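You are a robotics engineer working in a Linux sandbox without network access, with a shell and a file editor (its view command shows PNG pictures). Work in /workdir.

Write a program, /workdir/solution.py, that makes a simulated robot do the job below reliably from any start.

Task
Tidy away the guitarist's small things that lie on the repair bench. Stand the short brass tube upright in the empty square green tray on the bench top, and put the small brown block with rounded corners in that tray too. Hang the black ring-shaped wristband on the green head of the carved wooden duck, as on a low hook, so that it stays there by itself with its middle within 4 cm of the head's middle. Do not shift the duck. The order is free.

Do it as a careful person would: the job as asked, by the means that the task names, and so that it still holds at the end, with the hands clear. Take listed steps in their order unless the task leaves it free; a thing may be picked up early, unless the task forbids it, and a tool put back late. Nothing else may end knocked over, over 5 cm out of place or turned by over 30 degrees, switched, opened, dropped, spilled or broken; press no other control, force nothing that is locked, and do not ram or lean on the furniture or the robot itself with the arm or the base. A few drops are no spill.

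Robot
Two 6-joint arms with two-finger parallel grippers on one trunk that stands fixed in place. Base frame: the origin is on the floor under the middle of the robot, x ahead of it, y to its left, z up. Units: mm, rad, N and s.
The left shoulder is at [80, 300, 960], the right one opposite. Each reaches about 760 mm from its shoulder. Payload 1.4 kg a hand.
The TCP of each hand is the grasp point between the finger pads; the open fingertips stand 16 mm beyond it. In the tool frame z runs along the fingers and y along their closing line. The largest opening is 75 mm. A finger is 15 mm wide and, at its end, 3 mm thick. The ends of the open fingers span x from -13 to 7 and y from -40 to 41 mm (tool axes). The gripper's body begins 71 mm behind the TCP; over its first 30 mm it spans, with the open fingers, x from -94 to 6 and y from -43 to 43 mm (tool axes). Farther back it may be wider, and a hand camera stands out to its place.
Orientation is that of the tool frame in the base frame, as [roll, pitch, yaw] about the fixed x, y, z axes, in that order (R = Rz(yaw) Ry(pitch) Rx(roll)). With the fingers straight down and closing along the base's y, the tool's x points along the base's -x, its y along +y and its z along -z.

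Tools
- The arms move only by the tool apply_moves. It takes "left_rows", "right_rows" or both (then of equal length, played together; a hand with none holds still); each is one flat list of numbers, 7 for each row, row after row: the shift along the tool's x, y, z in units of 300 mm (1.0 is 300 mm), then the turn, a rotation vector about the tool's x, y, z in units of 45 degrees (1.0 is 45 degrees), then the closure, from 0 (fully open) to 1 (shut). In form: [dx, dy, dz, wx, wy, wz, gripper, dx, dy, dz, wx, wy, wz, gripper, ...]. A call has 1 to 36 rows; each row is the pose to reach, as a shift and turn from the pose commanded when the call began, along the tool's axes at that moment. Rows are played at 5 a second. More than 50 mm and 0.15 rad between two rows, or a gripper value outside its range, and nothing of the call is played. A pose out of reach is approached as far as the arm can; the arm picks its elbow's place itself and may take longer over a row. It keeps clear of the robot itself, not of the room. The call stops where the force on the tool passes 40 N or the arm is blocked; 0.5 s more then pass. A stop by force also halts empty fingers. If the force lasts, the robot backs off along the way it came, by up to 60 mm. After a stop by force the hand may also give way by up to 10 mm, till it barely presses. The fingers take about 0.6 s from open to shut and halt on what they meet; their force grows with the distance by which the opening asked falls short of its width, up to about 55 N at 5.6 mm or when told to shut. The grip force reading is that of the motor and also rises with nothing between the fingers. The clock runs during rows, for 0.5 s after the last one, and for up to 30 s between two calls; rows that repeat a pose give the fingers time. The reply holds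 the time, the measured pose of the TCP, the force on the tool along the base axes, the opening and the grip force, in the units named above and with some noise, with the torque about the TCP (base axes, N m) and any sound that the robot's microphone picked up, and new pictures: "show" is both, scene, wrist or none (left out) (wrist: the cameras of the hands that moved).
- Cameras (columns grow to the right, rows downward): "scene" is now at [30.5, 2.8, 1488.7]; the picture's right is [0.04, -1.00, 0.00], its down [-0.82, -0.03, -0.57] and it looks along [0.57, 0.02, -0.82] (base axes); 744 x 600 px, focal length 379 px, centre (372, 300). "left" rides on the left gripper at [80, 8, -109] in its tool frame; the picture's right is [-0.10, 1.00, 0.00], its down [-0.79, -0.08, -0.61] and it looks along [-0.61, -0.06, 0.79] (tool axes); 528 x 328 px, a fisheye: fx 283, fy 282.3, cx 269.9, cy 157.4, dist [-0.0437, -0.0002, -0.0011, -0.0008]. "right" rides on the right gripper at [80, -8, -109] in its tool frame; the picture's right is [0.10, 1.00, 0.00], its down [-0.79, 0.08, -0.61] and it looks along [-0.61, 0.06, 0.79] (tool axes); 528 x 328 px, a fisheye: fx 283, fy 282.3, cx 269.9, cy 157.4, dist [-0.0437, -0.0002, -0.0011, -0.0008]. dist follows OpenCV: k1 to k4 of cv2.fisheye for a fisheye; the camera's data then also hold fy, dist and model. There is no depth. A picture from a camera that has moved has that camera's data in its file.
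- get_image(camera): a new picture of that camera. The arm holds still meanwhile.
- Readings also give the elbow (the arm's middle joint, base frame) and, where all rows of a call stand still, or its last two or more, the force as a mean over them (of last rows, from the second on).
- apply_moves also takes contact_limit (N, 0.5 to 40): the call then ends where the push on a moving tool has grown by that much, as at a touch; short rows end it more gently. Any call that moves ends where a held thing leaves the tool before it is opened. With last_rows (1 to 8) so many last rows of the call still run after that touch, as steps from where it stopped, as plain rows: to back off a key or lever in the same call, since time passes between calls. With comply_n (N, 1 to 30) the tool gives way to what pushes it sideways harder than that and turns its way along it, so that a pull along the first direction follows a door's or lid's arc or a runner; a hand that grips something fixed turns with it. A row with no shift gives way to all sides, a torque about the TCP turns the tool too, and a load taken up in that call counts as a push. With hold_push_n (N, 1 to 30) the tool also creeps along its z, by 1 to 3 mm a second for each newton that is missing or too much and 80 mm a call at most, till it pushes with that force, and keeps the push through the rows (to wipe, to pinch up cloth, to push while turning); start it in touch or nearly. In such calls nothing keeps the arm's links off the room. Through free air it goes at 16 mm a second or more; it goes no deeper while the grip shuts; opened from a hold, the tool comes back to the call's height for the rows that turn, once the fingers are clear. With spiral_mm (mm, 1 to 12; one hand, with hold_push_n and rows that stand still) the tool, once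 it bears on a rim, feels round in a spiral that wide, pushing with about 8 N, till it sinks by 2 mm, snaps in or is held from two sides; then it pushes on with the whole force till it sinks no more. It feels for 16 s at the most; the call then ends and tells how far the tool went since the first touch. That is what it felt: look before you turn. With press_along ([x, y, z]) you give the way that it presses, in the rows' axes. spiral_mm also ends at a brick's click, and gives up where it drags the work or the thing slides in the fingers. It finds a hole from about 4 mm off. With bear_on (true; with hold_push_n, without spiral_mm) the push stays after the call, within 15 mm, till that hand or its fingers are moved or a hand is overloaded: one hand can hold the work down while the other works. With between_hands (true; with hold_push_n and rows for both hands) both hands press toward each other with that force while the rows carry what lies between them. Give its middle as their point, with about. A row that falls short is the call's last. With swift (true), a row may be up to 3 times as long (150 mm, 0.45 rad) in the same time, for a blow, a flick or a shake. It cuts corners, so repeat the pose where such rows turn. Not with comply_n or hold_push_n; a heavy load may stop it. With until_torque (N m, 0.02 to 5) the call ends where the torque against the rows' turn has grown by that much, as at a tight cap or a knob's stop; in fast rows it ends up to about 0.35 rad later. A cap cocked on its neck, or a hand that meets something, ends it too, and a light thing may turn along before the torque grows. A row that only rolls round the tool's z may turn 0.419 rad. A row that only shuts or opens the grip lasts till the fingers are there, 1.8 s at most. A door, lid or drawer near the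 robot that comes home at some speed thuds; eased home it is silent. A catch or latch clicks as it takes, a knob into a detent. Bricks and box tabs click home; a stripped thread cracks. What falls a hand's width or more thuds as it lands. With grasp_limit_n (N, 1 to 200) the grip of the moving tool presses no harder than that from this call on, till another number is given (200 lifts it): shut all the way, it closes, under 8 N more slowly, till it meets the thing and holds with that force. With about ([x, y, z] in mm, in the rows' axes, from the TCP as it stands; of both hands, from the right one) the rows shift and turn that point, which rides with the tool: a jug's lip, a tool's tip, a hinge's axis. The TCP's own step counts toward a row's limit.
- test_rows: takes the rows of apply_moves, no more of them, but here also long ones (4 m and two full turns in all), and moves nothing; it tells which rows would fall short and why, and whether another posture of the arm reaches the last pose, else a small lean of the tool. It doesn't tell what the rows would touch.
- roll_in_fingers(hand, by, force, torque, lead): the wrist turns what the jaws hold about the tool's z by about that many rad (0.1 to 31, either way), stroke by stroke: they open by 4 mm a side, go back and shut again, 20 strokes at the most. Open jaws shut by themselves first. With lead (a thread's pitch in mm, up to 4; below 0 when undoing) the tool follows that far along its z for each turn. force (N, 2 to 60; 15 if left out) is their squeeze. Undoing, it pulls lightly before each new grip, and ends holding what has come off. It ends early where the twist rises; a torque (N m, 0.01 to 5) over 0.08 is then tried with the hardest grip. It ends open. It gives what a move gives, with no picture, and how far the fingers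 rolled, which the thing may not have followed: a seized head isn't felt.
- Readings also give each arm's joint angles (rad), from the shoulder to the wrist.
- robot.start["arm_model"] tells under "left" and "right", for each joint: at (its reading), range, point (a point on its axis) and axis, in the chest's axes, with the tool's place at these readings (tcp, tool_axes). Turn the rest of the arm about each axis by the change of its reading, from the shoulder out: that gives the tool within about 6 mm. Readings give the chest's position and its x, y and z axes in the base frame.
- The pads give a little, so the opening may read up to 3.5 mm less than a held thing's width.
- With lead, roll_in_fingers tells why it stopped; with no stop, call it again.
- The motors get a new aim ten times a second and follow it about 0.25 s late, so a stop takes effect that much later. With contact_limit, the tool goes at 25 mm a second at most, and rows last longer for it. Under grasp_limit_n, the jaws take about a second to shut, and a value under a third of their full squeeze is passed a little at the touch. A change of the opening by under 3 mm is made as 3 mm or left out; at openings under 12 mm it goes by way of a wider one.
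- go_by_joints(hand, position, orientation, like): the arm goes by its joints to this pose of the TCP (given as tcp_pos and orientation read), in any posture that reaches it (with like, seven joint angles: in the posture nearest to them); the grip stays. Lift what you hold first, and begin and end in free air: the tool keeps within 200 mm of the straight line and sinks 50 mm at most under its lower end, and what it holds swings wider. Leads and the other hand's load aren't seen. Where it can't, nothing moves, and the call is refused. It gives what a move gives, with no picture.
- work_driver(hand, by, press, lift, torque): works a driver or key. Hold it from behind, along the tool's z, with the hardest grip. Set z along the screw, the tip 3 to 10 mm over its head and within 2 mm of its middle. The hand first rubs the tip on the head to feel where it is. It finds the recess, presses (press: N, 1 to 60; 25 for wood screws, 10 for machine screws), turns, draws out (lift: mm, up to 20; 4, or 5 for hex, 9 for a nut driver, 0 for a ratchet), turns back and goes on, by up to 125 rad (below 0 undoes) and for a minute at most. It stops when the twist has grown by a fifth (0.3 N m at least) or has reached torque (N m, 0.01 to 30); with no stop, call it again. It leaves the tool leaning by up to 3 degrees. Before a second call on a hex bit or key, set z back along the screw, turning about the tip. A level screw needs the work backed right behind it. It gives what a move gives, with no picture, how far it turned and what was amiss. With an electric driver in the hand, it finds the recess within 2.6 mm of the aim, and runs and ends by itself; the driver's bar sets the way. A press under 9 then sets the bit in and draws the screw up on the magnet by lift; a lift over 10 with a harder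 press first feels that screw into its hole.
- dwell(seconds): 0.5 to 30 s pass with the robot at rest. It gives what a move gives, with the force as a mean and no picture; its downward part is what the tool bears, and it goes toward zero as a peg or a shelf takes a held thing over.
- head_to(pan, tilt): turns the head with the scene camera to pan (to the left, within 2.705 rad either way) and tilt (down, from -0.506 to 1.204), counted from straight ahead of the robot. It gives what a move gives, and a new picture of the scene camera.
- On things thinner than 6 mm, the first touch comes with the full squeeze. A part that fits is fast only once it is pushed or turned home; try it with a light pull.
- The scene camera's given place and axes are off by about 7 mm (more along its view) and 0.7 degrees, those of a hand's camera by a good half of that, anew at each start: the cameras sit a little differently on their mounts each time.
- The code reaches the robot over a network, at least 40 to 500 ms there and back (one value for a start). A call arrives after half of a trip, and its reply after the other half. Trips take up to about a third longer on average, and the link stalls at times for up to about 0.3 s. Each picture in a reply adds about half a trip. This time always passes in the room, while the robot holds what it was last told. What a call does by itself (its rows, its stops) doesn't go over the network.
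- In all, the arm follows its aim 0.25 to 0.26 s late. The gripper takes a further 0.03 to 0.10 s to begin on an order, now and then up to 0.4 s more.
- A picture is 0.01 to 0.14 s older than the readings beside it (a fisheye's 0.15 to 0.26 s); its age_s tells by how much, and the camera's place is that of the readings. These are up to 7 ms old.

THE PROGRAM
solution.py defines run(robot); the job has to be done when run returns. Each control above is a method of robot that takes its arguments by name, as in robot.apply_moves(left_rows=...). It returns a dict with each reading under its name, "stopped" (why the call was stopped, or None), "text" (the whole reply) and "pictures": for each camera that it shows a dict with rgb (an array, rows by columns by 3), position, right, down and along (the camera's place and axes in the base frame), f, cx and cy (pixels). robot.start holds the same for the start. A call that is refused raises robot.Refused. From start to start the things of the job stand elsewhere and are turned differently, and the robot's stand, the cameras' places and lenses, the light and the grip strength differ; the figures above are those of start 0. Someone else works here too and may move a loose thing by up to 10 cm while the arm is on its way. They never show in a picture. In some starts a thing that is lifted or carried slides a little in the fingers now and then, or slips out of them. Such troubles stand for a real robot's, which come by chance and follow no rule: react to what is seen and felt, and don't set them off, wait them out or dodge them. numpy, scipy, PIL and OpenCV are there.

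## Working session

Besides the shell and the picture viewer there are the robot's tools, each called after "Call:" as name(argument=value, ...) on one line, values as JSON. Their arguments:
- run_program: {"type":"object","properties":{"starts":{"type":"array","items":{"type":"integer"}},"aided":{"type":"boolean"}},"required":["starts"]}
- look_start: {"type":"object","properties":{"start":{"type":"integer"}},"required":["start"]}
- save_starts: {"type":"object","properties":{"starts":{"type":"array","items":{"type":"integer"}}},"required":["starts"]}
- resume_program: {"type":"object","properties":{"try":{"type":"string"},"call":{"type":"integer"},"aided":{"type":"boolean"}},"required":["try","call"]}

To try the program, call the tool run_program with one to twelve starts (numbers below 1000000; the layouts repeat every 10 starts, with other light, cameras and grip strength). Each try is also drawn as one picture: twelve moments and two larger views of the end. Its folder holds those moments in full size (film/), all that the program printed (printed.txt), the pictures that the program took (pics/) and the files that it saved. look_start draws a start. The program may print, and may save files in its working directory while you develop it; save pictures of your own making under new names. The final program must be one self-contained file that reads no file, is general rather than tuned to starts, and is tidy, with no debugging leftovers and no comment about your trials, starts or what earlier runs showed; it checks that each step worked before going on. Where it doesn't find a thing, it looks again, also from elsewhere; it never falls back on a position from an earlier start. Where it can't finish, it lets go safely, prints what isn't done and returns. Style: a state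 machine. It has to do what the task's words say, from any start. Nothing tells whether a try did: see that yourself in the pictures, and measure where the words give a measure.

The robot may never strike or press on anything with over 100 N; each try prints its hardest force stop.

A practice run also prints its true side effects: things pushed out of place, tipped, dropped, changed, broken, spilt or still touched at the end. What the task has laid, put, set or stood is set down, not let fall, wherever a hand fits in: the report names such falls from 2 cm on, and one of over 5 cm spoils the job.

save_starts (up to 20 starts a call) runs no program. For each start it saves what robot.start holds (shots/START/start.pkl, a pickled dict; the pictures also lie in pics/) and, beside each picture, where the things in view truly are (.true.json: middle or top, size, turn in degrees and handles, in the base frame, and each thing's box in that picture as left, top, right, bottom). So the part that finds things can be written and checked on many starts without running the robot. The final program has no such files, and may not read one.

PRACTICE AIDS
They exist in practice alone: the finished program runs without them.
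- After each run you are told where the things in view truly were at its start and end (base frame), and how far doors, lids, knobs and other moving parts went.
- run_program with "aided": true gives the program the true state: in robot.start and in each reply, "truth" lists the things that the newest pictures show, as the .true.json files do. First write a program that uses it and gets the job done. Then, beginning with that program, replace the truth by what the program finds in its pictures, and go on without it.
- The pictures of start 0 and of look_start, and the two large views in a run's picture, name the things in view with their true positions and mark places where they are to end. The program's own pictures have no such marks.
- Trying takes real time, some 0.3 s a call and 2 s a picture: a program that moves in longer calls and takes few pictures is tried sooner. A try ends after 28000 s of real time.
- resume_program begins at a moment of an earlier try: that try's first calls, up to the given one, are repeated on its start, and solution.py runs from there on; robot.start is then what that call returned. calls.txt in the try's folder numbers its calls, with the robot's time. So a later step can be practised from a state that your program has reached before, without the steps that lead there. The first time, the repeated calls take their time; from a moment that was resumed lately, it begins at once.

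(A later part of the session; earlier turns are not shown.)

```bash
cd /workdir; cat src/d_arm.py src/e_bench.py
```

```text
# ---------------------------------------------------------------- arms

BACKLASH = np.array([2.5, 13.5, 6.5, 4.5, 4.0, 4.0]) / 1000
FLAW_SPREAD = np.r_[np.array([0.7, 0.8, 0.9, 3, 2, 2.5]) * DEG, 10, 10, 3, spread_of(2, 0.3)]
FINE, ROUGH = 2.5, 7.0


class Trouble(Exception):
    """A step did not go as planned."""


def hand_axes(heading, lean):
    """The fingers lean from straight down towards the heading, and close across it."""
    return yawed(heading) @ turn([0, -lean, 0]) @ np.diag([-1.0, 1.0, -1.0])


def ahead(tool):
    """The level direction that a hand is heading in."""
    return unit(np.cross(tool.R[:, 1], UP))


def path(waypoints, pace):
    """Poses along straight lines through the waypoints, at most `pace` mm apart and turning as gently."""
    poses = waypoints[:1]
    for start, goal in zip(waypoints, waypoints[1:]):
        distance, angle = start.gap(goal)
        count = int(max(distance, 250 * angle) / pace) + 1
        poses += [start.toward(goal, step / count) for step in range(1, count + 1)]
    return poses


class Chain:
    """An arm's kinematics as its motors read it, for many postures at once."""

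    def __init__(self, start, side):
        model, chest = start["arm_model"][side], np.array(start["chest position"])
        self.moving = np.ptp(model["range"], axis=1) > 0
        self.zero, self.limits, points, axes = (
            np.array(model[key])[self.moving] for key in ("at", "range", "point", "axis"))
        self.points, self.axes = points + chest, unit(axes)
        self.tool = Pose(model["tcp"] + chest, orthonormal(model["tool_axes"]))

    def forward(self, angles):
        """The tool's positions and axes, and each joint's point and axis."""
        R, shift, points, axes = np.eye(3)[None].repeat(len(angles), 0), 0, [], []
        for point, axis, change in zip(self.points, self.axes, (angles - self.zero).T):
            points.append(R @ point + shift)
            axes.append(R @ axis)
            R = R @ turn(change[:, None] * axis)
            shift = points[-1] - R @ point
        return R @ self.tool.p + shift, R @ self.tool.R, np.stack(points, 1), np.stack(axes, 1)

    def poses(self, postures):
        return list(map(Pose, *self.forward(np.array(postures))[:2]))

    def solve(self, goals, start):
        """For each goal, the joint angles near the start that reach it, and how far they miss."""
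        positions, rotations = np.array([g.p for g in goals]), np.array([g.R for g in goals])
        angles = np.tile(start, (len(goals), 1))
        for _ in range(14):
            p, R, points, axes = self.forward(angles)
            miss = np.c_[(positions - p) / 200, turn_vector(rotations @ R.transpose(0, 2, 1))]
            slope = np.concatenate([np.cross(axes, p[:, None] - points) / 200, axes], 2)
            step = np.linalg.solve(slope @ slope.transpose(0, 2, 1) + 1e-3 * np.eye(6), slope @ miss[..., None])
            angles += step[..., 0] * 0.4 / np.maximum(0.4, abs(step).max(1))
        return angles, length(miss)

    def aims(self, aim, postures):
        """Friction holds each joint back behind its aim, so the aims for a path lead it by that
        much, the way that each joint turns. A joint that sticks keeps up to three times the lead."""
        lead = np.clip(self.solve([aim], postures[0])[0][0] - postures[0], -3 * BACKLASH, 3 * BACKLASH)
        low, high, aims = np.minimum(lead, -BACKLASH), np.maximum(lead, BACKLASH), []
        for before, posture in zip(postures, postures[1:]):
            lead = np.clip(lead + 10 * (posture - before), low, high)
            aims.append(np.clip(posture + lead, *(self.limits + [0.01, -0.01]).T))
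        return self.poses(aims)


class Arm:
    """One hand. `aim` is the tool as commanded, `reading` as read, and `tool` as it truly stands.
    `flaws` tell the last two apart: an offset of each joint, a shift of the whole arm, and a pose
    in the tool frame. `mount` is the camera and `grip` the held thing, both in the tool frame."""

    def __init__(self, robot, side):
        self.robot, self.side = robot, side
        self.outward = 1 if side == "left" else -1
        self.chain = Chain(robot.start, side)
        self.flaws, self.covariance = np.zeros(15), np.diag(FLAW_SPREAD ** 2)
        self.closure, self.held, self.grip, self.held_width = 0.0, None, None, 0.0
        self.note(robot.start)
        self.aim, self.sighted, self.mount = self.reading, self.reading, None

    def note(self, reply):
        axes = Rotation.from_euler("xyz", reply[f"{self.side}_orientation"]).as_matrix()
        self.reading = Pose(reply[f"{self.side}_tcp_pos"], axes)
        self.opening = reply[f"{self.side}_grip_width"]
        angles = np.array(reply[f"{self.side}_joint angles"])[self.chain.moving]
        self.angles = self.chain.solve([self.reading], angles)[0][0]

    @property
    def slack(self):
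        return Pose(self.flaws[9:12], turn(self.flaws[12:]))

    def tools(self, postures):
        return [pose.shifted(self.flaws[6:9]) @ self.slack for pose in self.chain.poses(postures + self.flaws[:6])]

    @property
    def tool(self):
        return self.tools(self.angles[None])[0]

    @property
    def slipped(self):
        return self.held is not None and self.opening < 0.45 * self.held_width

    @property
    def load(self):
        return self.grip(SHAPES[self.held].corners) if self.held else NOTHING

    def heading(self, point):
        return bearing(point - self.chain.points[0])

    def postures(self, goals):
        """The joints' readings with the tool truly at each goal, and how far they miss."""
        unslack = self.slack.inverse()
        angles, miss = self.chain.solve([goal.shifted(-self.flaws[6:9]) @ unslack for goal in goals], self.chain.zero)
        return angles - self.flaws[:6], miss

    def spare(self, goals):
        """For each goal, how far the joints stay from their limits and from a stretched elbow;
        negative where it is out of reach."""
        angles, miss = self.postures(goals)
        spare = np.minimum(angles - self.chain.limits[:, 0], self.chain.limits[:, 1] - angles)
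        spare[:, 2] = (angles[:, 2] - 0.4) / 2
        return spare.min(1) - 10 * miss

    def bulk(self):
        """Solids round the links and the hand, with room to spare."""
        ball, tool = ellipsoid([1, 1, 1], 8), self.tool
        shoulder, elbow, wrist, hand = self.chain.forward(self.angles[None])[2][0, 1:5]
        fingers = [pose(FINGER) for pose in finger_poses(OPEN + 20)]
        pieces = ([shoulder + 60 * ball, elbow + 95 * ball], [elbow + 95 * ball, wrist + 55 * ball],
                  [wrist + 55 * ball, hand + 65 * ball, tool(PALM)],
                  [tool(points) for points in [PALM, 45 * ball, self.load, *fingers]],
                  [tool(25 * ball + [x, 0, -116]) for x in (0, 90)])
        return [Solid(np.concatenate(piece)) for piece in pieces]

    def doubt(self):
        """The spread of the camera's pose, which grows with the way since the last sighting."""
        distance, angle = self.sighted.gap(self.reading)
        way = min(distance + 3 * angle / DEG, 450)
        return spread_of(1 + 0.015 * way, 0.2 + 0.004 * way)

    def sight(self, camera):
        """Shares out among the flaws, as a Kalman filter does, where the camera truly is."""
        seen = camera @ self.mount.inverse()
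        p, R, points, axes = (each[0] for each in self.chain.forward(self.angles[None] + self.flaws[:6]))
        slope = np.c_[np.c_[np.cross(axes, p - points), axes].T, np.eye(6, 3), np.kron(np.eye(2), R)]
        self.covariance[9:, 9:] += np.diag((spread_of(1, 0.15) + 0.2 * self.doubt()) ** 2)
        gain = self.covariance @ slope.T @ np.linalg.inv(slope @ self.covariance @ slope.T)
        self.covariance -= gain @ slope @ self.covariance
        for _ in range(3):
            self.flaws += gain @ np.r_[seen.p - self.tool.p, turn_vector(seen.R @ self.tool.R.T)]
        self.sighted = self.reading

    def play(self, aims, **options):
        steps = [self.aim.inverse() @ aim for aim in aims]
        rows = [float(x) for step in steps for x in (*step.p / 300, *turn_vector(step.R) / (45 * DEG), self.closure)]
        reply = self.robot.apply_moves(**{f"{self.side}_rows": rows}, **options)
        self.note(reply)
        stopped = reply["stopped"] or ("out of reach" in reply["text"] and "a row is out of reach")
        self.aim = self.reading if stopped else aims[-1]
        if self.slipped:
            raise Trouble(f"the {self.held} slipped out of the fingers")
        if stopped:
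            raise Trouble(f"the {self.side} hand was stopped: {stopped}")
        return reply

    def move(self, goals, pace):
        """Goes through the goals on straight lines, at most `pace` mm a row."""
        aims = self.chain.aims(self.aim, self.postures(path([self.tool] + goals, pace))[0])
        aims = path([self.aim] + aims + aims[-1:], 35)[1:]
        for first in range(0, len(aims), 36):
            self.play(aims[first:first + 36])

    def go(self, goal, tolerance):
        """Closes in on the goal till the readings agree."""
        for _ in range(3):
            distance, angle = self.tool.gap(goal)
            if distance > tolerance or angle > 0.008 * tolerance:
                self.move([goal], 3.5 * tolerance)
        if self.tool.gap(goal)[0] > tolerance + 6:
            raise Trouble(f"the {self.side} hand does not get to its place")

    def lower(self, goal):
        """Lowers the held thing in short steps, till it is at the goal or comes to rest sooner.
        The soft joints bear only lightly on it."""
        heights = [np.inf, np.inf, self.tool.p[2]]
        while goal.p[2] + 1 < heights[-1] < heights[-3] - 3:
            share = min(1, 14 / (heights[-1] - goal.p[2] + 2))
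            self.move([self.tool.toward(goal.shifted(-2 * UP), share)], 6)
            heights.append(self.tool.p[2])

    def set_opening(self, opening, **options):
        self.closure = float(1 - min(opening, OPEN) / OPEN)
        self.play([self.aim] * 5, **options)

    def pictures(self, show):
        return self.play([self.aim], show=show)["pictures"]


# ---------------------------------------------------------------- the bench

GONE, SEEN, HELD, SURE, CLEAR = 0.2, 0.3, 0.4, 0.5, 0.6


def hanging(roll, pitch=30, height=-12):
    """A pose of the band round the duck's head; it usually rests on the bill, its back down."""
    return Pose([-2, -0.2 * roll, height], turn(np.array([roll, pitch, 0]) * DEG))


def toppled(name, pose):
    """The angle by which a thing has fallen over, if it is the tube."""
    return np.arccos(abs(pose.R[2, 2])) if name == "tube" and abs(pose.R[2, 2]) < 0.95 else 0


def leans(name, pose):
    return 0 < toppled(name, pose) < 84 * DEG


class Bench:
    """Where the things are. A lost thing keeps its last pose as an obstacle till it is found;
    `dropped` is where a thing last slipped out of the fingers."""

    def __init__(self):
        self.poses, self.lost, self.front, self.dropped = {}, set(SHAPES), None, ORIGIN

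    def placed(self, but=()):
        return [(SHAPES[name], pose) for name, pose in self.poses.items() if name not in but]

    def ground(self, points):
        if "tray" not in self.poses:
            return BENCH
        return BENCH + TRAY_FLOOR * (abs(self.poses["tray"].inverse()(points)[..., :2]).max(-1) < TRAY_INNER)

    def clearance(self, clouds, but=()):
        """For each cloud of points, its distance from the things, up to 50 mm."""
        room = np.full(clouds.shape[:-1], 50.0)
        for shape, pose in self.placed(but):
            local = pose.inverse()(clouds)
            near = ((local > shape.corners.min(0) - 50) & (local < shape.corners.max(0) + 50)).all(-1)
            room[near] = np.min([room[near]] + [solid.distance(local[near]) for solid in shape.solids], axis=0)
        return room.min(-1)

    def possible(self, name, pose):
        """A thing cannot reach deep into another one, or lean on nothing."""
        shape, but = SHAPES[name], self.lost | {name}
        if leans(name, pose) and self.clearance(pose(shape.corners), [name]) > 12:
            return False
        corners = np.concatenate([NOTHING] + [place(other.corners) for other, place in self.placed(but)])
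        depths = [solid.distance(pose.inverse()(corners)).min(initial=0) for solid in shape.solids]
        return min(self.clearance(pose(shape.probes[0][1]), but), *depths) > -8

    def done(self, name):
        if self.lost & {name, DESTINATION[name]} or name not in self.poses:
            return False
        pose = self.poses[name]
        if name == "band":
            local = self.poses["duck"].inverse() @ pose
            return length(local.p) < 30 and abs(local.p[:2]).max() < 20
        return self.ground(pose.p) > BENCH and (name == "block" or abs(pose.R[2, 2]) > 0.98)

    def find_front(self, view):
        """The top begins at the first row across it that is mostly wood."""
        rows = np.arange(320, 520, 6)
        wood = sample(view.colours["wood"], view.project(grid(rows, np.arange(-220, 220, 5), [BENCH])))
        self.front = rows[(wood.reshape(len(rows), -1).mean(1) > 0.6).argmax()]

    @staticmethod
    def spread(name, pose, distance):
        """How far a thing may be from its pose: one that rests flat only slides and turns."""
        if name == "band" and pose.p[2] > BENCH + 2 * BAND_WIDTH:
            return spread_of(min(distance, 4), 11)
        if leans(name, pose):
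            return spread_of(distance, 1.4 * distance) * [1, 1, 0.25, 1, 1, 1]
        is_round = name in ("band", "tube") and abs(pose.R[2, 2]) > 0.9
        return np.array([distance, distance, 0, 0, 0, 0 if is_round else 0.025 * distance])

    def guesses(self, view, name, nearby):
        """Lists of poses that a thing may have in a picture, the likeliest list first. Places
        that the camera sees at a flat angle are left out."""
        shape = SHAPES[name]
        places = grid(self.front + np.arange(0, 310, 4), np.arange(-480, 480, 4), [BENCH])
        places = places[unit(view.camera.p - places)[:, 2] > 0.45]
        if nearby:
            places = places[length((places - self.poses[name].p)[:, :2]) < 40]
        places[:, 2] = BENCH if name in ("tray", "duck") else self.ground(places)
        for height, axes, yaws in shape.rests:
            rotations = yawed(yaws) @ axes
            spots = view.spots(shape, places + height * UP, rotations, self.placed(self.lost | {name}), 4)
            yield [Pose(spot, R) for spot in spots for R in rotations]
        if name == "band" and "duck" not in self.lost:
            yield [self.poses["duck"] @ hanging(roll, *lie)
                   for roll in (-20, 0, 20) for lie in ((30, -12), (20, 0), (-15, 8))]

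    def search(self, view, name, nearby=False):
        """The best match of a thing anywhere in a picture, or near its last place."""
        shape, but = SHAPES[name], self.lost | {name}
        best, handicap = Match(None, 0, 0), 0
        for poses in self.guesses(view, name, nearby):
            for pose in poses:
                item = shape, pose, self.spread(name, pose, 12)
                _, (match,) = view.fit(view.camera, [item], others=self.placed(but), rounds=4)
                match.quality *= ramp(view.likeness(shape, match.pose, self.placed(but)), 0.25, 0.55)
                if match.quality > best.quality + handicap and match.visible > 0.3 and self.possible(name, match.pose):
                    best, handicap = match, 0
            if best.quality > 0.75:
                break
            handicap = 0.05
        return best

    def match(self, view, camera_spread, distances):
        """Fits the camera and the things to a picture; `distances` tells how far some things may
        be off. Gives camera and matches."""
        items = {name: (SHAPES[name], pose, self.spread(name, pose, distances.get(name, 2)))
                 for name, pose in self.poses.items() if name not in self.lost}
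        if not items:
            return view.camera, {}
        camera, matches = view.fit(view.camera, list(items.values()), camera_spread)
        return camera, dict(zip(items, matches))

    def check(self, view, camera_spread, distances):
        """The same, but things that are clearly not at their places count as lost."""
        camera, matches = self.match(view, camera_spread, distances)
        gone = {name for name, match in matches.items() if match.visible > 0.5 and match.quality < GONE}
        self.lost |= gone
        return self.check(view, camera_spread, distances) if gone else (camera, matches)

    def track(self, view, camera_spread, distances):
        """Brings the view's camera and the things' poses up to date. Gives the matches taken."""
        view.camera, matches = self.check(view, camera_spread, distances)
        shown = {name: match for name, match in matches.items()
                 if match.visible > 0.2 and match.quality > (SEEN if name in distances else SURE)}
        self.poses.update({name: match.pose for name, match in shown.items()})
        return shown

    def topmost(self, pose):
        """Makes the tube's z point to its top. The ends look alike, but it topples away from its foot."""
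        before = self.poses.get("tube", self.dropped)
        topward = pose.p - before.p + 200 * before.R[:, 2] + 1000 * UP
        return pose if topward @ pose.R[:, 2] > 0 else pose.turned(np.pi * pose.R[:, 1])

    def seek(self, view, name, least, nearby=False):
        """Moves a thing to its best match in the picture, if that is good enough."""
        match = self.search(view, name, nearby)
        if match.quality > least:
            self.poses[name] = self.topmost(match.pose) if name == "tube" else match.pose
            self.lost.discard(name)
        return match.quality > least

    def explore(self, view, camera_spread, wanted):
        """Searches the whole picture for those wanted things that tracking is not sure of."""
        distances = dict.fromkeys(wanted, 8)
        _, matches = self.check(view, camera_spread, distances)
        self.track(view, camera_spread, distances)
        for name in [name for name in SHAPES if name in wanted]:
            here = matches.get(name, Match(None, 0, 0))
            if here.quality < CLEAR or here.visible < 0.3:
                least = SURE - 0.05 if name in self.lost else max(SURE, here.quality + 0.1)
                if not self.seek(view, name, least) and here.quality < SEEN + 0.05 and here.visible > 0.3:
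                    self.lost.add(name)
        return self.track(view, camera_spread, distances)
```

```bash
cd /workdir; cat src/f_plan.py src/g_job.py
```

```text
# ---------------------------------------------------------------- planning

class Plan:
    """Tool poses to go through, the thing that they relate to, the width to hold, and the
    fingers' opening before or after the hold."""

    def __init__(self, stations, anchor, width, margin, risk, kind=None):
        self.stations, self.anchor, self.risk, self.kind = stations, anchor, risk, kind
        self.width, self.opening = width, min(OPEN, width + margin)


def between(stations, steps):
    return [a.toward(b, i / steps) for a, b in zip(stations, stations[1:]) for i in range(steps)] + stations[-1:]


def levelled(axes, up):
    """The axes turned the shortest way that makes their direction `up` point up."""
    now = axes @ up
    return turn(unit(np.cross(now, UP)) * np.arccos(np.clip(now[2], -1, 1))) @ axes


def nearest_axis(axes, direction):
    both = np.r_[axes, -axes]
    return both[(both @ direction).argmax()]


def cheapest_way(costs, changes):
    """One column for each row of costs, with the least sum; `changes` is the cost between columns."""
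    total, origins = costs[0], []
    for row in costs[1:]:
        options = total[:, None] + changes
        origins.append(options.argmin(0))
        total = options.min(0) + row
    choices = [total.argmin()]
    for origin in origins[::-1]:
        choices.append(origin[choices[-1]])
    return choices[::-1]


class Planner:
    """Tries many ways for a hand, and rates each by its nearness to things, to joint limits and
    to the ends of plans that have failed."""

    def __init__(self, bench, arms):
        self.bench, self.arms, self.failures = bench, arms, []

    def risks(self, arm, paths, opening, load=NOTHING, but=(), scale=6.0, least_spare=0.02):
        """One number for each path of tool poses; infinite where it is blocked or out of reach."""
        spare = arm.spare([pose for path in paths for pose in path]).reshape(len(paths), -1).min(1)
        risks, fit = np.full(len(paths), np.inf), np.flatnonzero(spare > least_spare)
        if len(fit):
            hand = np.concatenate([HAND_BODY] + [pose(FINGER_EDGES) for pose in finger_poses(opening)])
            clouds = np.array([[pose(np.r_[hand, load]) for pose in paths[i]] for i in fit])
            room = self.bench.clearance(clouds, but).min(1)
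            heights = clouds[:, :, :len(hand), 2].min(1) - BENCH
            body = heights[:, :len(HAND_BODY)].min(1)
            risk = np.exp(-room / scale) + 0.5 * np.exp(-body / 5) + 0.5 * np.exp(-spare[fit] / 0.08)
            risks[fit] = np.where((room > 3) & (body > 2) & (heights.min(1) > 0), risk, np.inf)
        return risks

    def rated(self, arm, plans, load=NOTHING, but=()):
        """The plans that can be done, the safest first."""
        for opening in {plan.opening for plan in plans}:
            group = [plan for plan in plans if plan.opening == opening]
            paths = [between(plan.stations, 2) for plan in group]
            for plan, risk in zip(group, self.risks(arm, paths, opening, load, but)):
                plan.risk += risk
        plans = [plan for plan in plans if plan.risk < np.inf]
        for plan in plans:
            for distance, angle in map(plan.stations[-1].gap, self.failures):
                plan.risk += 0.3 * np.exp(-distance / 25 - angle / 0.3)
        return sorted(plans, key=lambda plan: plan.risk)

    def route(self, arm, goal):
        """Waypoints from above the hand to above the goal, straight or else as the joints turn.
        An empty hand goes high. A load stays low, where a slip does least harm, as long as it is
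        known where everything is; it clears the things even if it slides down in the fingers."""
        def raised(pose, level):
            rise, across = level - pose.p[2], yawed(arm.heading(pose.p))[:, 1]
            return pose.shifted(rise * UP).turned(-0.15 * DEG * max(0, rise) * across)

        start, low = arm.tool, arm.held and not self.bench.lost
        load = np.r_[arm.load, arm.load - 22 * start.R[2]]
        least_spare = min(0.02, arm.spare([start, goal]).min() - 0.04)
        ends = np.array([start.p[2], goal.p[2]])
        levels = np.unique(np.maximum(np.r_[ends, BENCH + np.arange(70, 191, 12)], ends.min()))
        rises = levels - levels[:, None]
        by_joints = arm.tools(np.linspace(arm.angles, arm.postures([goal])[0][0], 20))
        for way in path([start, goal], 20), path(by_joints, 20):
            paths = [[raised(pose, level)] for pose in way for level in levels]
            risks = self.risks(arm, paths, arm.opening, load, (), 9, least_spare).reshape(len(way), -1)
            costs = maximum_filter1d(risks, 3, axis=0) + levels / (300 if low else -350)
            costs[[0, -1]] += np.where(levels < ends[:, None], np.inf, 0)
            if (costs.min(1) < np.inf).all():
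                choices = cheapest_way(costs, rises ** 2 / 3e4 + np.maximum(0, -rises) / 40)
                return [raised(pose, level) for pose, level in zip(way, levels[choices])]
        raise Trouble(f"there is no free way for the {arm.side} hand")

    def holds(self, arm, name):
        """Ways to take a thing: its kind, heading, the point between the pads and the width there."""
        pose = self.bench.poses[name]
        headings = arm.heading(pose.p) + np.arange(-75, 76, 15) * DEG
        if name == "band":
            for heading in headings:
                for side in (-1, 1):
                    yield side, heading, pose.p + side * BAND_MIDDLE * yawed(heading)[:, 1], BAND_PINCH
        elif name == "block":
            for index, width in enumerate(BLOCK_SIZE):
                for side in (-1, 1) if abs(pose.R[2, index]) < 0.5 else ():
                    yield (index, side), bearing(pose.R[:, index]) + side * 90 * DEG, pose.p, width
        elif toppled(name, pose):
            top = pose.R[:, 2]
            for swing, offset in grid((0, 180), (TUBE_HOLD, 0, -TUBE_HOLD)):
                yield (swing, offset), bearing(top) + swing * DEG, pose.p + offset * top, 2 * TUBE_RADIUS
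            for swing in () if leans(name, pose) else (-90, 90):
                yield swing, bearing(top) + swing * DEG, pose.p, TUBE_LENGTH
        else:
            for heading in headings:
                yield 0, heading, pose.p + TUBE_HOLD * UP, 2 * TUBE_RADIUS

    def picks(self, arm, name):
        """The safest pick for each kind of hold and each lean of the hand; leaning back, it can
        stand up a toppled tube. The duck, which must not be shifted, gets a wide berth."""
        plans, pose, duck = [], self.bench.poses[name], self.bench.poses.get("duck", ORIGIN)
        lowest = 0.7 * self.bench.ground(pose.p) + 0.3 * pose.p[2]
        backward = [lean for lean in range(-40, 0, 4) if 20 < lean + toppled(name, pose) / DEG < 60]
        for kind, heading, point, width in self.holds(arm, name):
            for lean in [*backward, *range(0, 62, 4)]:
                axes = hand_axes(heading, lean * DEG)
                tips = (point + FINGER_EDGES @ axes.T)[:, 2].min()
                back = -axes[:, 2] * [1, 1, 0]
                tool = Pose(point + max(0, lowest - tips) * (UP + 0.8 * back), axes)
                stations = [tool.shifted(70 * UP + 45 * back), tool.shifted(25 * UP), tool]
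                risk = 0.2 * (1 - np.cos(heading - arm.heading(point)))
                risk += 0.3 * ramp(-length(tool(PALM.mean(0)) - duck.p), -260, -100)
                plans += [Plan(stations, name, width, margin, risk, (kind, lean)) for margin in (30, 14)]
        return list({plan.kind: plan for plan in self.rated(arm, plans)[::-1]}.values())

    def settings(self, arm, name, grip, up, spots, swings):
        """Tool poses that rest the held thing on the spots, with its direction `up` pointing up."""
        level = levelled(hand_axes(0, np.arctan2(-up[0], -up[2])), up)
        depth = (grip(SHAPES[name].corners) @ up).min()
        for spot in spots if up @ USUAL_UP > np.cos(50 * DEG) else ():
            for swing in swings:
                axes = yawed(arm.heading(spot) + swing * DEG) @ level
                yield Pose((spot - axes @ grip.p) * [1, 1, 0] + (self.bench.ground(spot) - depth) * UP, axes)

    def into_tray(self, arm, name, grip, width):
        """The first thing leaves room for the second: the block on the far side, the tube in a corner."""
        tray, plans = self.bench.poses["tray"], []
        first = not any(self.bench.done(other) for other in ("block", "tube"))
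        up = grip.R[:, 2] if name == "tube" else nearest_axis(grip.R.T, USUAL_UP)
        steps = [-33, -23, 0, 23, 33] if name == "tube" else [-30, -17, 0, 17, 30]
        for tool in self.settings(arm, name, grip, up, tray(grid(steps, steps, [0])), (-30, -15, 0, 15, 30)):
            stations, spoke = [tool.shifted(rise * UP) for rise in (TRAY_HEIGHT + 25, 26, 0)], tool(grip.p) - tray.p
            crowding = 0.02 * (47 - length(spoke[:2])) if name == "tube" else 0.006 * (40 - spoke @ ahead(tool))
            plans += [Plan(stations, "tray", width, margin, first * crowding + 1 / margin) for margin in (20, 10)]
        return self.rated(arm, plans, grip(SHAPES[name].corners), [name])

    def onto_duck(self, arm, name, grip, width):
        """The band is lowered along its axis, its back first, till its front meets the bill."""
        plans = []
        upright = grip if grip.R[:, 2] @ USUAL_UP > 0 else grip @ ORIGIN.turned([np.pi, 0, 0])
        across = np.arctan2(-upright.R[1, 0], upright.R[1, 1])
        for tilt in range(0, 27, 2):
            slope = self.bench.poses["duck"] @ Pose([2, 0, 0], turn([0, tilt * DEG, 0]))
            for swing in range(-45, 46, 15):
                hand = ORIGIN.turned((swing * DEG - across) * UP) @ upright.inverse()
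                stations = [slope @ hand.shifted([0, 2.5 * np.sign(hand.p[1]), height])
                            for height in (46, 28, 5 - 0.45 * tilt)]
                plans.append(Plan(stations, "duck", BAND_PINCH, 9, 0.03 * (26 - tilt)))
        return self.rated(arm, plans, but=[name])

    def onto_bench(self, arm, name, grip, width):
        """A free place from which the arm nearest to the thing's destination can take it well; a
        lying tube is turned across that arm."""
        destination = self.bench.poses.get(DESTINATION[name], arm.tool).p
        finisher = min(self.arms, key=lambda each: length(each.chain.points[0] - destination))
        on_its_head = name == "tube" and grip.R[:, 2] @ USUAL_UP < 0
        up, plans = nearest_axis(grip.R.T[:2] if on_its_head else grip.R.T, USUAL_UP), []
        spots = grid(range(self.bench.front + 45, 600, 40), range(-330, 340, 55), [BENCH])
        for tool in self.settings(arm, name, grip, up, spots, range(-90, 91, 30)):
            pose = tool @ grip
            spoke = (pose.p - finisher.chain.points[0]) * [1, 1, 0]
            askew = unit(spoke) @ pose.R[:, 2] - np.cos(112 * DEG)
            awkward = ((length(spoke) - 410) / 200) ** 2 + 3 * toppled(name, pose) * askew ** 2
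            awkward += np.exp(-self.bench.clearance(pose.p[None] + 20 * UP, [name]) / 25) + (arm is not finisher)
            if self.bench.ground(pose.p) == BENCH:
                plans.append(Plan([tool.shifted(rise * UP) for rise in (60, 30, 0)], None, width, 16, awkward))
        return self.rated(arm, plans, grip(SHAPES[name].corners), [name])

    def places(self, arm, name, grip, width, direct):
        method = self.onto_bench if not direct else self.onto_duck if name == "band" else self.into_tray
        return method(arm, name, grip, width)

    def transfer(self, name, direct):
        """The pick that, with its best place, is the safest way to move a thing: risk, arm, pick."""
        best = np.inf, None, None
        picks = [(arm, pick) for arm in self.arms for pick in self.picks(arm, name)]
        for arm, pick in sorted(picks, key=lambda each: each[1].risk):
            if pick.risk < best[0] - 0.1:
                grip = pick.stations[-1].inverse() @ self.bench.poses[name]
                for place in self.places(arm, name, grip, pick.width, direct)[:1]:
                    best = min(best, (pick.risk + place.risk, arm, pick), key=lambda each: each[0])
        return best


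# ---------------------------------------------------------------- the job

GRIP_FORCE = 30
HEAD_POSES = ((0.0, 0.9), (0.3, 0.8), (-0.3, 0.8))
SWINGS = (25, 0, 45)
SCENE_SPREAD = spread_of(5, 0.5)
MOST_EFFORT = 150
UNDONE = {"block": "the block is not in the tray", "tube": "the tube does not stand in the tray",
          "band": "the wristband does not hang on the duck's head"}


class Job:
    """The state machine. Each state is a method that returns the next one. States and setbacks
    count as effort; after too much of it, a held thing is put down and the job ends."""

    def __init__(self, robot):
        self.robot = robot
        self.arms = [Arm(robot, "right"), Arm(robot, "left")]
        self.bench = Bench()
        self.planner = Planner(self.bench, self.arms)
        self.arm, self.name, self.plan = self.arms[0], None, None
        self.trail, self.surveyed, self.effort, self.tries = [], False, 0, 0

    def run(self):
        state = self.survey
        while state and self.effort < MOST_EFFORT + 45:
            self.effort += 1
            try:
                state = state()
            except (Trouble, self.robot.Refused, ValueError) as trouble:
                print(f"{state.__name__}: {trouble}")
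                self.effort += 5
                state = self.recover if self.effort < MOST_EFFORT + 25 else self.abandon
        undone = [text for name, text in UNDONE.items() if not self.bench.done(name)]
        print("Not done: " + "; ".join(undone) if undone else "Done.")

    # ---- states

    def survey(self):
        """Looks over the bench with the head, and with the hands for what that does not show."""
        if self.arm.held and self.scan(HEAD_POSES[:1]):
            return self.carry
        for arm in self.arms:
            self.park(arm)
        self.scan(HEAD_POSES)
        for arm, swing in [(arm, swing) for swing in SWINGS for arm in self.arms]:
            if self.bench.lost and not arm.held:
                self.overlook(arm, swing)
                self.park(arm)
        self.surveyed = not self.arm.held
        return self.carry if self.arm.held else self.choose

    def choose(self):
        """Decides on the next thing and the hand for it. What leans goes before what it leans on,
        and a detour by the bench is the last resort."""
        names = [name for name, destination in DESTINATION.items() if self.effort < MOST_EFFORT
                 and not self.bench.done(name) and not self.bench.lost & {name, destination}]
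        if not self.surveyed and (self.bench.lost or not names):
            return self.survey
        names.sort(key=lambda name: not leans(name, self.bench.poses[name]))
        for direct in (True, False):
            options = []
            for name in names:
                risk, arm, pick = self.planner.transfer(name, direct)
                options += [(risk + 0.15 * len(options), name, arm, pick)] if pick else []
                if risk < 0.9:
                    break
            if options:
                _, self.name, self.arm, self.plan = min(options, key=lambda each: each[0])
                return self.approach
        return None if self.surveyed else self.survey

    def approach(self):
        self.surveyed = False
        for arm in self.arms:
            if arm is not self.arm:
                self.park(arm)
        if self.arm.mount is None:
            if not any(self.overlook(self.arm, swing) for swing in SWINGS):
                raise Trouble(f"the {self.arm.side} hand's camera does not show the things")
            return self.choose
        self.arm.set_opening(self.plan.opening)
        return self.grasp if self.follow(self.plan) else self.choose

    def grasp(self):
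        arm, width = self.arm, self.plan.width
        arm.set_opening(0, grasp_limit_n=GRIP_FORCE)
        if not max(1.5, width - 6) < arm.opening < width + 6:
            raise Trouble(f"the fingers closed to {arm.opening:.0f} mm on the {self.name}")
        arm.grip = arm.tool.inverse() @ self.bench.poses.pop(self.name)
        arm.grip.p[1] = np.sign(arm.grip.p[1]) * BAND_MIDDLE if self.name == "band" else 0
        arm.held, arm.held_width, self.tries = self.name, arm.opening, 0
        return self.lift

    def lift(self):
        """Lifts the thing a little. One that slides far in the fingers is put back, to be taken anew."""
        arm, grip = self.arm, self.arm.grip
        arm.go(arm.tool.shifted(30 * UP), ROUGH)
        self.look()
        return self.carry if length(arm.grip.p - grip.p) < 10 else self.put_back

    def put_back(self):
        self.put_down()
        return self.release

    def carry(self):
        """Takes the held thing to its destination or, failing that, to a free place."""
        arm = self.arm
        self.tries += 1
        direct = self.tries < 5 and self.effort < MOST_EFFORT and DESTINATION[arm.held] not in self.bench.lost
        load = arm, arm.held, arm.grip, arm.held_width
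        plans = (direct and self.planner.places(*load, True)) or self.planner.places(*load, False)
        if not plans and self.tries == 1:
            self.planner.failures.append(self.plan.stations[-1])
            return self.put_back
        if not plans:
            raise Trouble(f"there is no place for the {arm.held}")
        self.plan = plans[0]
        return self.release if self.follow(self.plan) else self.carry

    def release(self):
        arm, name = self.arm, self.arm.held
        pose = arm.tool @ arm.grip
        if self.plan.anchor == "duck":
            pose = self.bench.poses["duck"] @ hanging(0)
        else:
            pose.R = levelled(pose.R, nearest_axis(np.eye(3), pose.R[2]))
            pose.p[2] += self.bench.ground(pose.p) - pose(SHAPES[name].corners)[:, 2].min()
        if self.plan.anchor is None:
            self.planner.failures.append(arm.tool)
        self.bench.poses[name], arm.held = pose, None
        arm.set_opening(self.plan.opening)
        self.withdraw()
        self.look(name)
        return self.choose

    def recover(self):
        """Takes the hand back into free air, and looks at the bench anew."""
        arm = self.arm
        if self.plan:
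            self.planner.failures.append(self.plan.stations[-1])
        arm.note(self.robot.dwell(seconds=1))
        if arm.slipped:
            self.bench.lost.add(arm.held)
            self.bench.dropped, arm.held = arm.tool @ arm.grip, None
        if not arm.held and arm.closure == 1:
            arm.set_opening(arm.opening + 14)
        self.withdraw()
        return self.survey

    def abandon(self):
        """The last resort: lowers a held thing till it rests on something, lets go and rises."""
        arm = self.arm
        if arm.held:
            self.put_down()
            arm.held = None
            arm.set_opening(arm.opening + 14)
        arm.go(arm.tool.shifted(80 * UP), ROUGH)

    # ---- looking

    def scene_view(self, picture):
        view = View(picture, camera_pose(picture))
        view.screens += [(solid, view.camera.inverse()) for arm in self.arms for solid in arm.bulk()]
        return view

    def scan(self, head_poses):
        """Turns the head till it has shown where everything is, and tells whether it has."""
        for pan, tilt in head_poses:
            view = self.scene_view(self.robot.head_to(pan=pan, tilt=tilt)["pictures"]["scene"])
            if self.bench.front is None:
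                self.bench.find_front(view)
            self.bench.explore(view, SCENE_SPREAD, set(SHAPES) - {self.arm.held})
            if not self.bench.lost:
                return True
        return False

    def overlook(self, arm, swing):
        """Looks over the bench from above, and searches for lost things. The fingertips show how
        the camera sits, and the things how the hand stands. Tells whether enough of them show."""
        heading = -arm.outward * swing * DEG
        position = (arm.chain.points[0] + 370 * yawed(heading)[:, 0]) * [1, 1, 0] + (BENCH + 205) * UP
        arm.set_opening(OPEN)
        self.travel(arm, Pose(position, hand_axes(heading, 28 * DEG)))
        picture, mount = arm.pictures("wrist")[arm.side], arm.mount
        view = View(picture, arm.tool @ mount if mount else camera_pose(picture))
        if mount is None:
            view.camera, _ = view.fit(view.camera, [(OPEN_TIPS, arm.tool, np.zeros(6))], spread_of(6, 0.3))
            mount = arm.tool.inverse() @ view.camera
        view.add_fingers(arm.tool, arm.opening)
        view.aim(self.bench.placed(self.bench.lost))
        view.camera, matches = self.bench.match(view, spread_of(10, 2), {})
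        if sum(match.quality > SEEN for match in matches.values()) < (1 if arm.mount else 2):
            return False
        self.bench.explore(view, spread_of(5, 1), set(self.bench.lost))
        arm.mount = mount
        arm.sight(view.camera)
        return True

    def look(self, wanted=None, distance=5, seek=False):
        """Measures the held thing, the things on the bench and the hand's true pose, and checks
        with the head that nothing has been moved. Tells whether the wanted thing shows; with
        `seek`, it is searched for nearby if it does not show well."""
        arm, lost = self.arm, set(self.bench.lost)
        pictures = arm.pictures("both")
        view = View(pictures[arm.side], arm.tool @ arm.mount)
        view.add_fingers(arm.tool, arm.opening)
        if arm.held:
            self.measure_grip(view)
        shown = self.bench.track(view, arm.doubt(), {wanted: distance})
        if shown:
            arm.sight(view.camera)
        quality = shown[wanted].quality if wanted in shown else 0
        found = seek and quality < CLEAR and self.bench.seek(view, wanted, max(CLEAR, quality + 0.15), nearby=True)
        self.bench.check(self.scene_view(pictures["scene"]), SCENE_SPREAD, dict.fromkeys(SHAPES, 4))
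        if self.bench.lost - lost:
            raise Trouble(f"the {min(self.bench.lost - lost)} is not where it was")
        return found or wanted is None or wanted in shown

    def measure_grip(self, view):
        """Finds out whether the held thing has slid down between the pads. Only the band shows
        well how it has turned there."""
        arm, shape, others = self.arm, SHAPES[self.arm.held], self.bench.placed(self.bench.lost)
        pitch, angles = (0.1, [0, -0.35, 0.35]) if arm.held == "band" else (0.02, [0])

        def fitted(drop, angle):
            pose = (arm.tool @ arm.grip.turned([0, angle, 0])).shifted(-drop * UP)
            return view.fit(view.camera, [(shape, pose, np.array([1, 1, 3, pitch, pitch, 0.02]))], others=others)[1][0]

        _, before = view.trace(shape, arm.tool @ arm.grip, view.camera, others, 2)
        if before.visible > 0.55:
            best = fitted(0, 0)
            if best.quality < HELD:
                matches = [fitted(*change) for change in grid(range(-6, 37, 6), angles)]
                best = max([best] + matches, key=lambda match: match.quality * (match.visible > 0.45))
            if best.quality > max(HELD, before.quality + 0.2):
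                arm.grip = arm.tool.inverse() @ best.pose
        view.screens += [(solid, arm.mount.inverse() @ arm.grip) for solid in shape.solids]

    # ---- moving

    def fly_over(self, arm, goal):
        up, *onward = self.planner.route(arm, goal)
        arm.go(up, ROUGH)
        arm.move(onward, 30)

    def travel(self, arm, goal):
        self.fly_over(arm, goal)
        arm.go(goal, ROUGH)

    def park(self, arm):
        """Takes a hand out of the head's view; with a load it stays over the bench."""
        x, y, height = (self.bench.front + 50, 450, 110) if arm.held else (300, 400, 190)
        goal = Pose([x, arm.outward * y, BENCH + height], hand_axes(arm.outward * 22 * DEG, 20 * DEG))
        if arm.tool.gap(goal)[0] > 30:
            self.travel(arm, goal)

    def follow(self, plan):
        """Goes through the stations with a look at each. They follow small changes of the anchor
        and the grip; after a large one the hand withdraws, and the answer is False."""
        def frames():
            return self.bench.poses.get(plan.anchor, ORIGIN), arm.grip if arm.held else ORIGIN

        def goal(station):
            (anchor_then, grip_then), (anchor_now, grip_now) = planned, frames()
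            return anchor_now @ anchor_then.inverse() @ station @ grip_then @ grip_now.inverse()

        def strayed(station):
            distance, angle = station.gap(goal(station))
            return distance > 12 or angle > 8 * DEG

        arm, first, last = self.arm, plan.stations[0], plan.stations[-1]
        planned, self.trail = frames(), []
        self.fly_over(arm, first)
        if arm.tool.p[2] > first.p[2] + 30:
            self.look(plan.anchor, seek=not arm.held)
        if strayed(first):
            return False
        for station in plan.stations[:-1] if arm.held else plan.stations:
            for _ in range(3):
                arm.go(goal(station), ROUGH if station is first else FINE)
                if station is not first:
                    self.look(plan.anchor, 2)
                elif not self.look(plan.anchor, seek=not arm.held):
                    self.bench.lost.add(plan.anchor)
                    raise Trouble(f"the hand's camera does not show the {plan.anchor}")
                if strayed(station):
                    self.withdraw()
                    return False
                if station is first or arm.tool.gap(goal(station))[0] < FINE + 1:
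                    break
            self.trail.append(arm.tool)
        if arm.held:
            arm.lower(goal(last))
        return True

    def put_down(self):
        """Lowers the held thing straight down, till it rests on something."""
        load = self.arm.tool(self.arm.load)
        self.arm.lower(self.arm.tool.shifted((self.bench.ground(load.mean(0)) - load[:, 2].min()) * UP))

    def withdraw(self):
        """Goes back the way that the hand came."""
        trail, self.trail = self.trail, []
        for pose in trail[::-1]:
            if pose.p[2] > self.arm.tool.p[2] + 20:
                self.arm.go(pose, 4.5)


def run(robot):
    Job(robot).run()
```

```bash
cd /workdir; for f in a_geom b_shapes c_vision d_arm e_bench f_plan g_job; do diff w/src_v9/$f.py src/$f.py; done; cat w/ev9.py; cat w/stage.py; cat w/f_a.py; cat w/mk.sh; cat w/sum.py; cat w/tub.py; ls runs | tail -20
```

```text
36a37,40
> def bearing(vector):
>     return np.arctan2(vector[1], vector[0])
> 
> 
91c91,92
<                   [rest(TUBE_LENGTH / 2), rest(TUBE_RADIUS, (0, 90, 0), 180, 15)]),
---
>                   [rest(TUBE_LENGTH / 2), rest(TUBE_RADIUS, (0, 90, 0), 180, 15),
>                    rest(32, (0, 35, 0), 360), rest(26, (0, 60, 0), 360)]),
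122,123c122
<         x, y, _ = point - self.chain.points[0]
<         return np.arctan2(y, x)
---
>         return bearing(point - self.chain.points[0])
5c5
< GONE, SEEN, HELD, SURE = 0.2, 0.3, 0.4, 0.5
---
> GONE, SEEN, HELD, SURE, CLEAR = 0.2, 0.3, 0.4, 0.5, 0.6
12a13,21
> def toppled(name, pose):
>     """The angle by which a thing has fallen over, if it is the tube."""
>     return np.arccos(abs(pose.R[2, 2])) if name == "tube" and abs(pose.R[2, 2]) < 0.95 else 0
> 
> 
> def leans(name, pose):
>     return 0 < toppled(name, pose) < 84 * DEG
> 
> 
14c23,24
<     """Where the things are. A lost thing keeps its last pose as an obstacle till it is found."""
---
>     """Where the things are. A lost thing keeps its last pose as an obstacle till it is found;
>     `dropped` is where a thing last slipped out of the fingers."""
17c27
<         self.poses, self.lost, self.front = {}, set(SHAPES), None
---
>         self.poses, self.lost, self.front, self.dropped = {}, set(SHAPES), None, ORIGIN
36,37c46,50
<     def overlaps(self, shape, pose, but):
<         """Whether a shape would reach deep into one of the things, or one of them into it."""
---
>     def possible(self, name, pose):
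>         """A thing cannot reach deep into another one, or lean on nothing."""
>         shape, but = SHAPES[name], self.lost | {name}
>         if leans(name, pose) and self.clearance(pose(shape.corners), [name]) > 12:
>             return False
40c53
<         return min(self.clearance(pose(shape.probes[0][1]), but), *depths) < -8
---
>         return min(self.clearance(pose(shape.probes[0][1]), but), *depths) > -8
59c72
<         """How far a thing may be from its pose: one that rests only slides and turns."""
---
>         """How far a thing may be from its pose: one that rests flat only slides and turns."""
61a75,76
>         if leans(name, pose):
>             return spread_of(distance, 1.4 * distance) * [1, 1, 0.25, 1, 1, 1]
91,92c106
<                 if (match.quality > best.quality + handicap and match.visible > 0.3
<                         and not self.overlaps(shape, match.pose, but)):
---
>                 if match.quality > best.quality + handicap and match.visible > 0.3 and self.possible(name, match.pose):
123a138,143
>     def topmost(self, pose):
>         """Makes the tube's z point to its top. The ends look alike, but it topples away from its foot."""
>         before = self.poses.get("tube", self.dropped)
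>         topward = pose.p - before.p + 200 * before.R[:, 2] + 1000 * UP
>         return pose if topward @ pose.R[:, 2] > 0 else pose.turned(np.pi * pose.R[:, 1])
> 
128c148
<             self.poses[name] = match.pose
---
>             self.poses[name] = self.topmost(match.pose) if name == "tube" else match.pose
139c159
<             if here.quality < SURE + 0.1 or here.visible < 0.3:
---
>             if here.quality < CLEAR or here.visible < 0.3:
42,45d41
< def lies(name, pose):
<     return name == "tube" and abs(pose.R[2, 2]) < 0.7
< 
< 
113c109,119
<         elif name == "tube" and not lies(name, pose):
---
>         elif name == "block":
>             for index, width in enumerate(BLOCK_SIZE):
>                 for side in (-1, 1) if abs(pose.R[2, index]) < 0.5 else ():
>                     yield (index, side), bearing(pose.R[:, index]) + side * 90 * DEG, pose.p, width
>         elif toppled(name, pose):
>             top = pose.R[:, 2]
>             for swing, offset in grid((0, 180), (TUBE_HOLD, 0, -TUBE_HOLD)):
>                 yield (swing, offset), bearing(top) + swing * DEG, pose.p + offset * top, 2 * TUBE_RADIUS
>             for swing in () if leans(name, pose) else (-90, 90):
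>                 yield swing, bearing(top) + swing * DEG, pose.p, TUBE_LENGTH
>         else:
116,121d121
<         else:
<             for index, width in enumerate(np.ptp(SHAPES[name].corners, axis=0).round()):
<                 for side in (-1, 1) if abs(pose.R[2, index]) < 0.5 else ():
<                     forward = side * unit(np.cross(pose.R[:, index], UP))
<                     offset = TUBE_HOLD if name == "tube" and index < 2 else 0
<                     yield (index, side), np.arctan2(forward[1], forward[0]), pose.p + offset * forward, width
125c125
<         stand up a lying tube. The duck, which must not be shifted, gets a wide berth."""
---
>         stand up a toppled tube. The duck, which must not be shifted, gets a wide berth."""
127a128
>         backward = [lean for lean in range(-40, 0, 4) if 20 < lean + toppled(name, pose) / DEG < 60]
129c130
<             for lean in [*range(0, 62, 4), *([-32, -36, -40] if lies(name, pose) else [])]:
---
>             for lean in [*backward, *range(0, 62, 4)]:
144c145
<         for spot in spots:
---
>         for spot in spots if up @ USUAL_UP > np.cos(50 * DEG) else ():
153c154
<         up = nearest_axis(grip.R.T[2:] if name == "tube" else grip.R.T, USUAL_UP)
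---
>         up = grip.R[:, 2] if name == "tube" else nearest_axis(grip.R.T, USUAL_UP)
176c177,178
<         """A free place from which the arm nearest to the thing's destination can take it well."""
---
>         """A free place from which the arm nearest to the thing's destination can take it well; a
>         lying tube is turned across that arm."""
179c181,182
<         up, plans = nearest_axis(grip.R.T, USUAL_UP), []
---
>         on_its_head = name == "tube" and grip.R[:, 2] @ USUAL_UP < 0
>         up, plans = nearest_axis(grip.R.T[:2] if on_its_head else grip.R.T, USUAL_UP), []
184c187,188
<             awkward = ((length(spoke) - 420) / 200) ** 2 + lies(name, pose) * 2 * (unit(spoke) @ pose.R[:, 2]) ** 2
---
>             askew = unit(spoke) @ pose.R[:, 2] - np.cos(112 * DEG)
>             awkward = ((length(spoke) - 410) / 200) ** 2 + 3 * toppled(name, pose) * askew ** 2
56c56,57
<         """Decides on the next thing and the hand for it; a detour by the bench is the last resort."""
---
>         """Decides on the next thing and the hand for it. What leans goes before what it leans on,
>         and a detour by the bench is the last resort."""
60a62
>         names.sort(key=lambda name: not leans(name, self.bench.poses[name]))
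145c147
<             arm.held = None
---
>             self.bench.dropped, arm.held = arm.tool @ arm.grip, None
214c216
<         found = seek and quality < SURE and self.bench.seek(view, wanted, SURE + 0.1, nearby=True)
---
>         found = seek and quality < CLEAR and self.bench.seek(view, wanted, max(CLEAR, quality + 0.15), nearby=True)
# leaning tube: per rest, best match in chosen snaps.  ev9.py RUNDIR idx...
exec(open('/workdir/w/snap.py').read().split("if __name__")[0])
def solid(n,o):
    s=Solid.__new__(Solid); s.normals,s.offsets=n,o; return s
S=load(sys.argv[1]); ims=[]
for i in map(int,sys.argv[2:]):
    s=S[i]; v=mkview(s,True); v.screens+=[(solid(n,o),P(p)) for n,o,p in s['screens']]
    b=Bench(); b.poses={n:P(p) for n,p in s['after'].items()}; b.lost=set(s['lost']); b.front=422
    T=truth(S[0]['truth']); off=b.poses['tray'].p-T['tray'].p
    b.poses['block']=T['block'].shifted(off); b.lost.discard('block')
    tp=T['tube'].p+off; sh=SHAPES['tube']; oth=b.placed(b.lost|{'tube'}); out=[]
    for poses in b.guesses(v,'tube',False):
        best=Match(None,0,0)
        for pose in poses:
            _,(m,)=v.fit(v.camera,[(sh,pose,b.spread('tube',pose,12))],others=oth,rounds=4)
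            m.like=v.likeness(sh,m.pose,oth); m.quality*=ramp(m.like,.25,.55)
            if m.quality>best.quality and m.visible>.3: best=m
        out.append('-' if best.pose is None else f'{best.quality:.2f}{"" if b.possible("tube",best.pose) else "X"} e{(best.pose.p-tp).round()} t{np.arccos(best.pose.R[2,2])/DEG:.0f} h{bearing(best.pose.R[:,2])/DEG:.0f}')
    pose=Pose(tp,yawed(-3*DEG)@turn([0,54*DEG,0])); _,(m,)=v.fit(v.camera,[(sh,pose,b.spread('tube',pose,5))],others=oth)
    print(i,'scene' if v.fisheye is None else 'hand',' | '.join(out),f'|| true {m.quality:.2f} e{(m.pose.p-tp).round()} t{np.arccos(m.pose.R[2,2])/DEG:.0f} h{bearing(m.pose.R[:,2])/DEG:.0f}')
    im=draw(v,s['pic']['rgb'],[(sh,m.pose)]+oth,scale=3); c=v.project(tp)*3; r=int(np.clip(v.focal[0]/length(tp-v.camera.p)*55,25,110)*3)
    im=cv2.resize(cv2.getRectSubPix(im,(2*r,2*r),(float(c[0]),float(c[1]))),(330,330),interpolation=cv2.INTER_AREA)
    ims.append(im if v.fisheye is None else im[::-1,::-1].copy())
sheet(ims,4)
# staged topples (dev): STAGE = kinds: block, wall, inside, duck, free
_carry=Job.carry; ST={'done':False}; _rng=np.random.default_rng(int(time.time()))
KIND=STAGE[_rng.integers(len(STAGE))]
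if KIND=='block': DESTINATION={k:DESTINATION[k] for k in ('tube','block','band')}
_DENSE=np.concatenate([circle(12.5,z,16) for z in np.linspace(-30,30,16)])
def carry(s):
    arm=s.arm
    if arm.held!='tube' or ST['done']: return _carry(s)
    ST['done']=True; b=s.bench; plans=[]; kind=KIND
    support={'block':'block','wall':'tray','inside':'tray','duck':'duck'}.get(kind); tilts=np.arange(0,91,5)*DEG
    for _ in range(1500):
        c=b.poses[support].p if support else np.array([560,-60,0]); r={'block':75,'wall':125,'inside':50,'duck':130,'free':100}[kind]
        foot=np.r_[c[:2]+_rng.uniform(-r,r,2),0]; foot[2]=b.ground(foot); h=_rng.uniform(-np.pi,np.pi)
        if not b.front+50<foot[0]<670 or (kind=='wall' and foot[2]>BENCH): continue
        def at(t,yaw=0):
            R=turn(t*yawed(h)[:,1]); return Pose(foot+12.5*yawed(h)[:,0]+R@(30*UP-12.5*yawed(h)[:,0])+1*UP,R@yawed(yaw))
        room=b.clearance(np.array([at(t)(_DENSE) for t in tilts])); hit=np.flatnonzero(room<0.5)
        if support is None:
            if len(hit): continue
            tilt=38*DEG
        else:
            if not len(hit) or not 8<=hit[0]<=12: continue
            tilt=min(tilts[hit[0]]-9*DEG,42*DEG)
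        g0=bearing(arm.grip.R.T@np.array([0,1.,0]))
        for sw in (-40,0,40,70):
            tool=at(tilt,arm.heading(foot)+sw*DEG+np.pi/2-g0)@arm.grip.inverse()
            plans.append(Plan([tool.shifted(r*UP) for r in (70,30,0)],None,25,14,0))
        if len(plans)>300: break
    n=len(plans); plans=[p for p in s.planner.rated(arm,plans) if p.risk<1][:30]
    if not plans: say('STAGE none',kind,n); return _carry(s)
    p=plans[_rng.integers(len(plans))]; s.fly_over(arm,p.stations[0])
    for st in p.stations:
        arm.go(st,FINE); s.look(); arm.go(st,FINE)
    W=arm.tool@arm.grip; say('STAGE',kind,W.p,'top',W.R[:,2],f'h{bearing(W.R[:,2])/DEG:.0f}')
    arm.held=None; arm.set_opening(40); arm.go(arm.tool.shifted(70*UP),ROUGH); arm.set_opening(0)
    arm.pictures('both'); t=tru('tube'); say('STAGED',t and (t['centre'],t['tilt'])); arm.held='tube'
    raise Trouble('the tube slipped out of the fingers')
Job.carry=carry
LIMIT=1000; STAGE=['block','wall','inside']
#!/bin/bash
cd /workdir; cat src/[a-z]_*.py w/fitlib.py "$@" > solution.py
import sys,glob,re
for d in sorted(glob.glob(f'/workdir/runs/{sys.argv[1]}_*'),key=lambda d:int(d.split('start')[1])):
    L=open(d+'/log.txt').read().split('\n'); print('==',d.split('/')[-1],[l for l in L if ' END ' in l][0][:90].strip())
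    for l in L:
        if re.search('TROUBLE|STOP|SOUND|PUT_BACK|ABANDON|CUT| None risk',l): print('   ',l[:130])
import sys,glob,re
for d in sorted(glob.glob(f'/workdir/runs/{sys.argv[1]}_*'),key=lambda d:int(d.split('start')[1])):
    L=open(d+'/log.txt').read().split('\n'); e=[l for l in L if ' END ' in l][0]
    print('==',d.split('/')[-1],e[:75].strip(),re.findall(r"\('tube.*",e)); on=False; last=''
    for l in L:
        on|='STAGE' in l or 'tube slipped' in l
        if on and re.search('STAGE|TROUBLE|STOP|SOUND|PUT_BACK|ABANDON|CUT|plan tube|search tube',l): print('   ',l.strip()[:135])
        if on and ' grip ' in l and 'LIFT' in last and 'w22' in l.replace('w23','w22').replace('w24','w22'): print('      ',l[l.index(' q'):])
        last=l if re.search('[A-Z]{4,} c',l) else last
036_start90
036_start91
036_start92
036_start93
036_start94
037_start91
037_start92
038_start91
039_start40
039_start42
039_start43
039_start45
039_start47
039_start49
040_start40
040_start41
040_start42
040_start43
040_start47
040_start48
```

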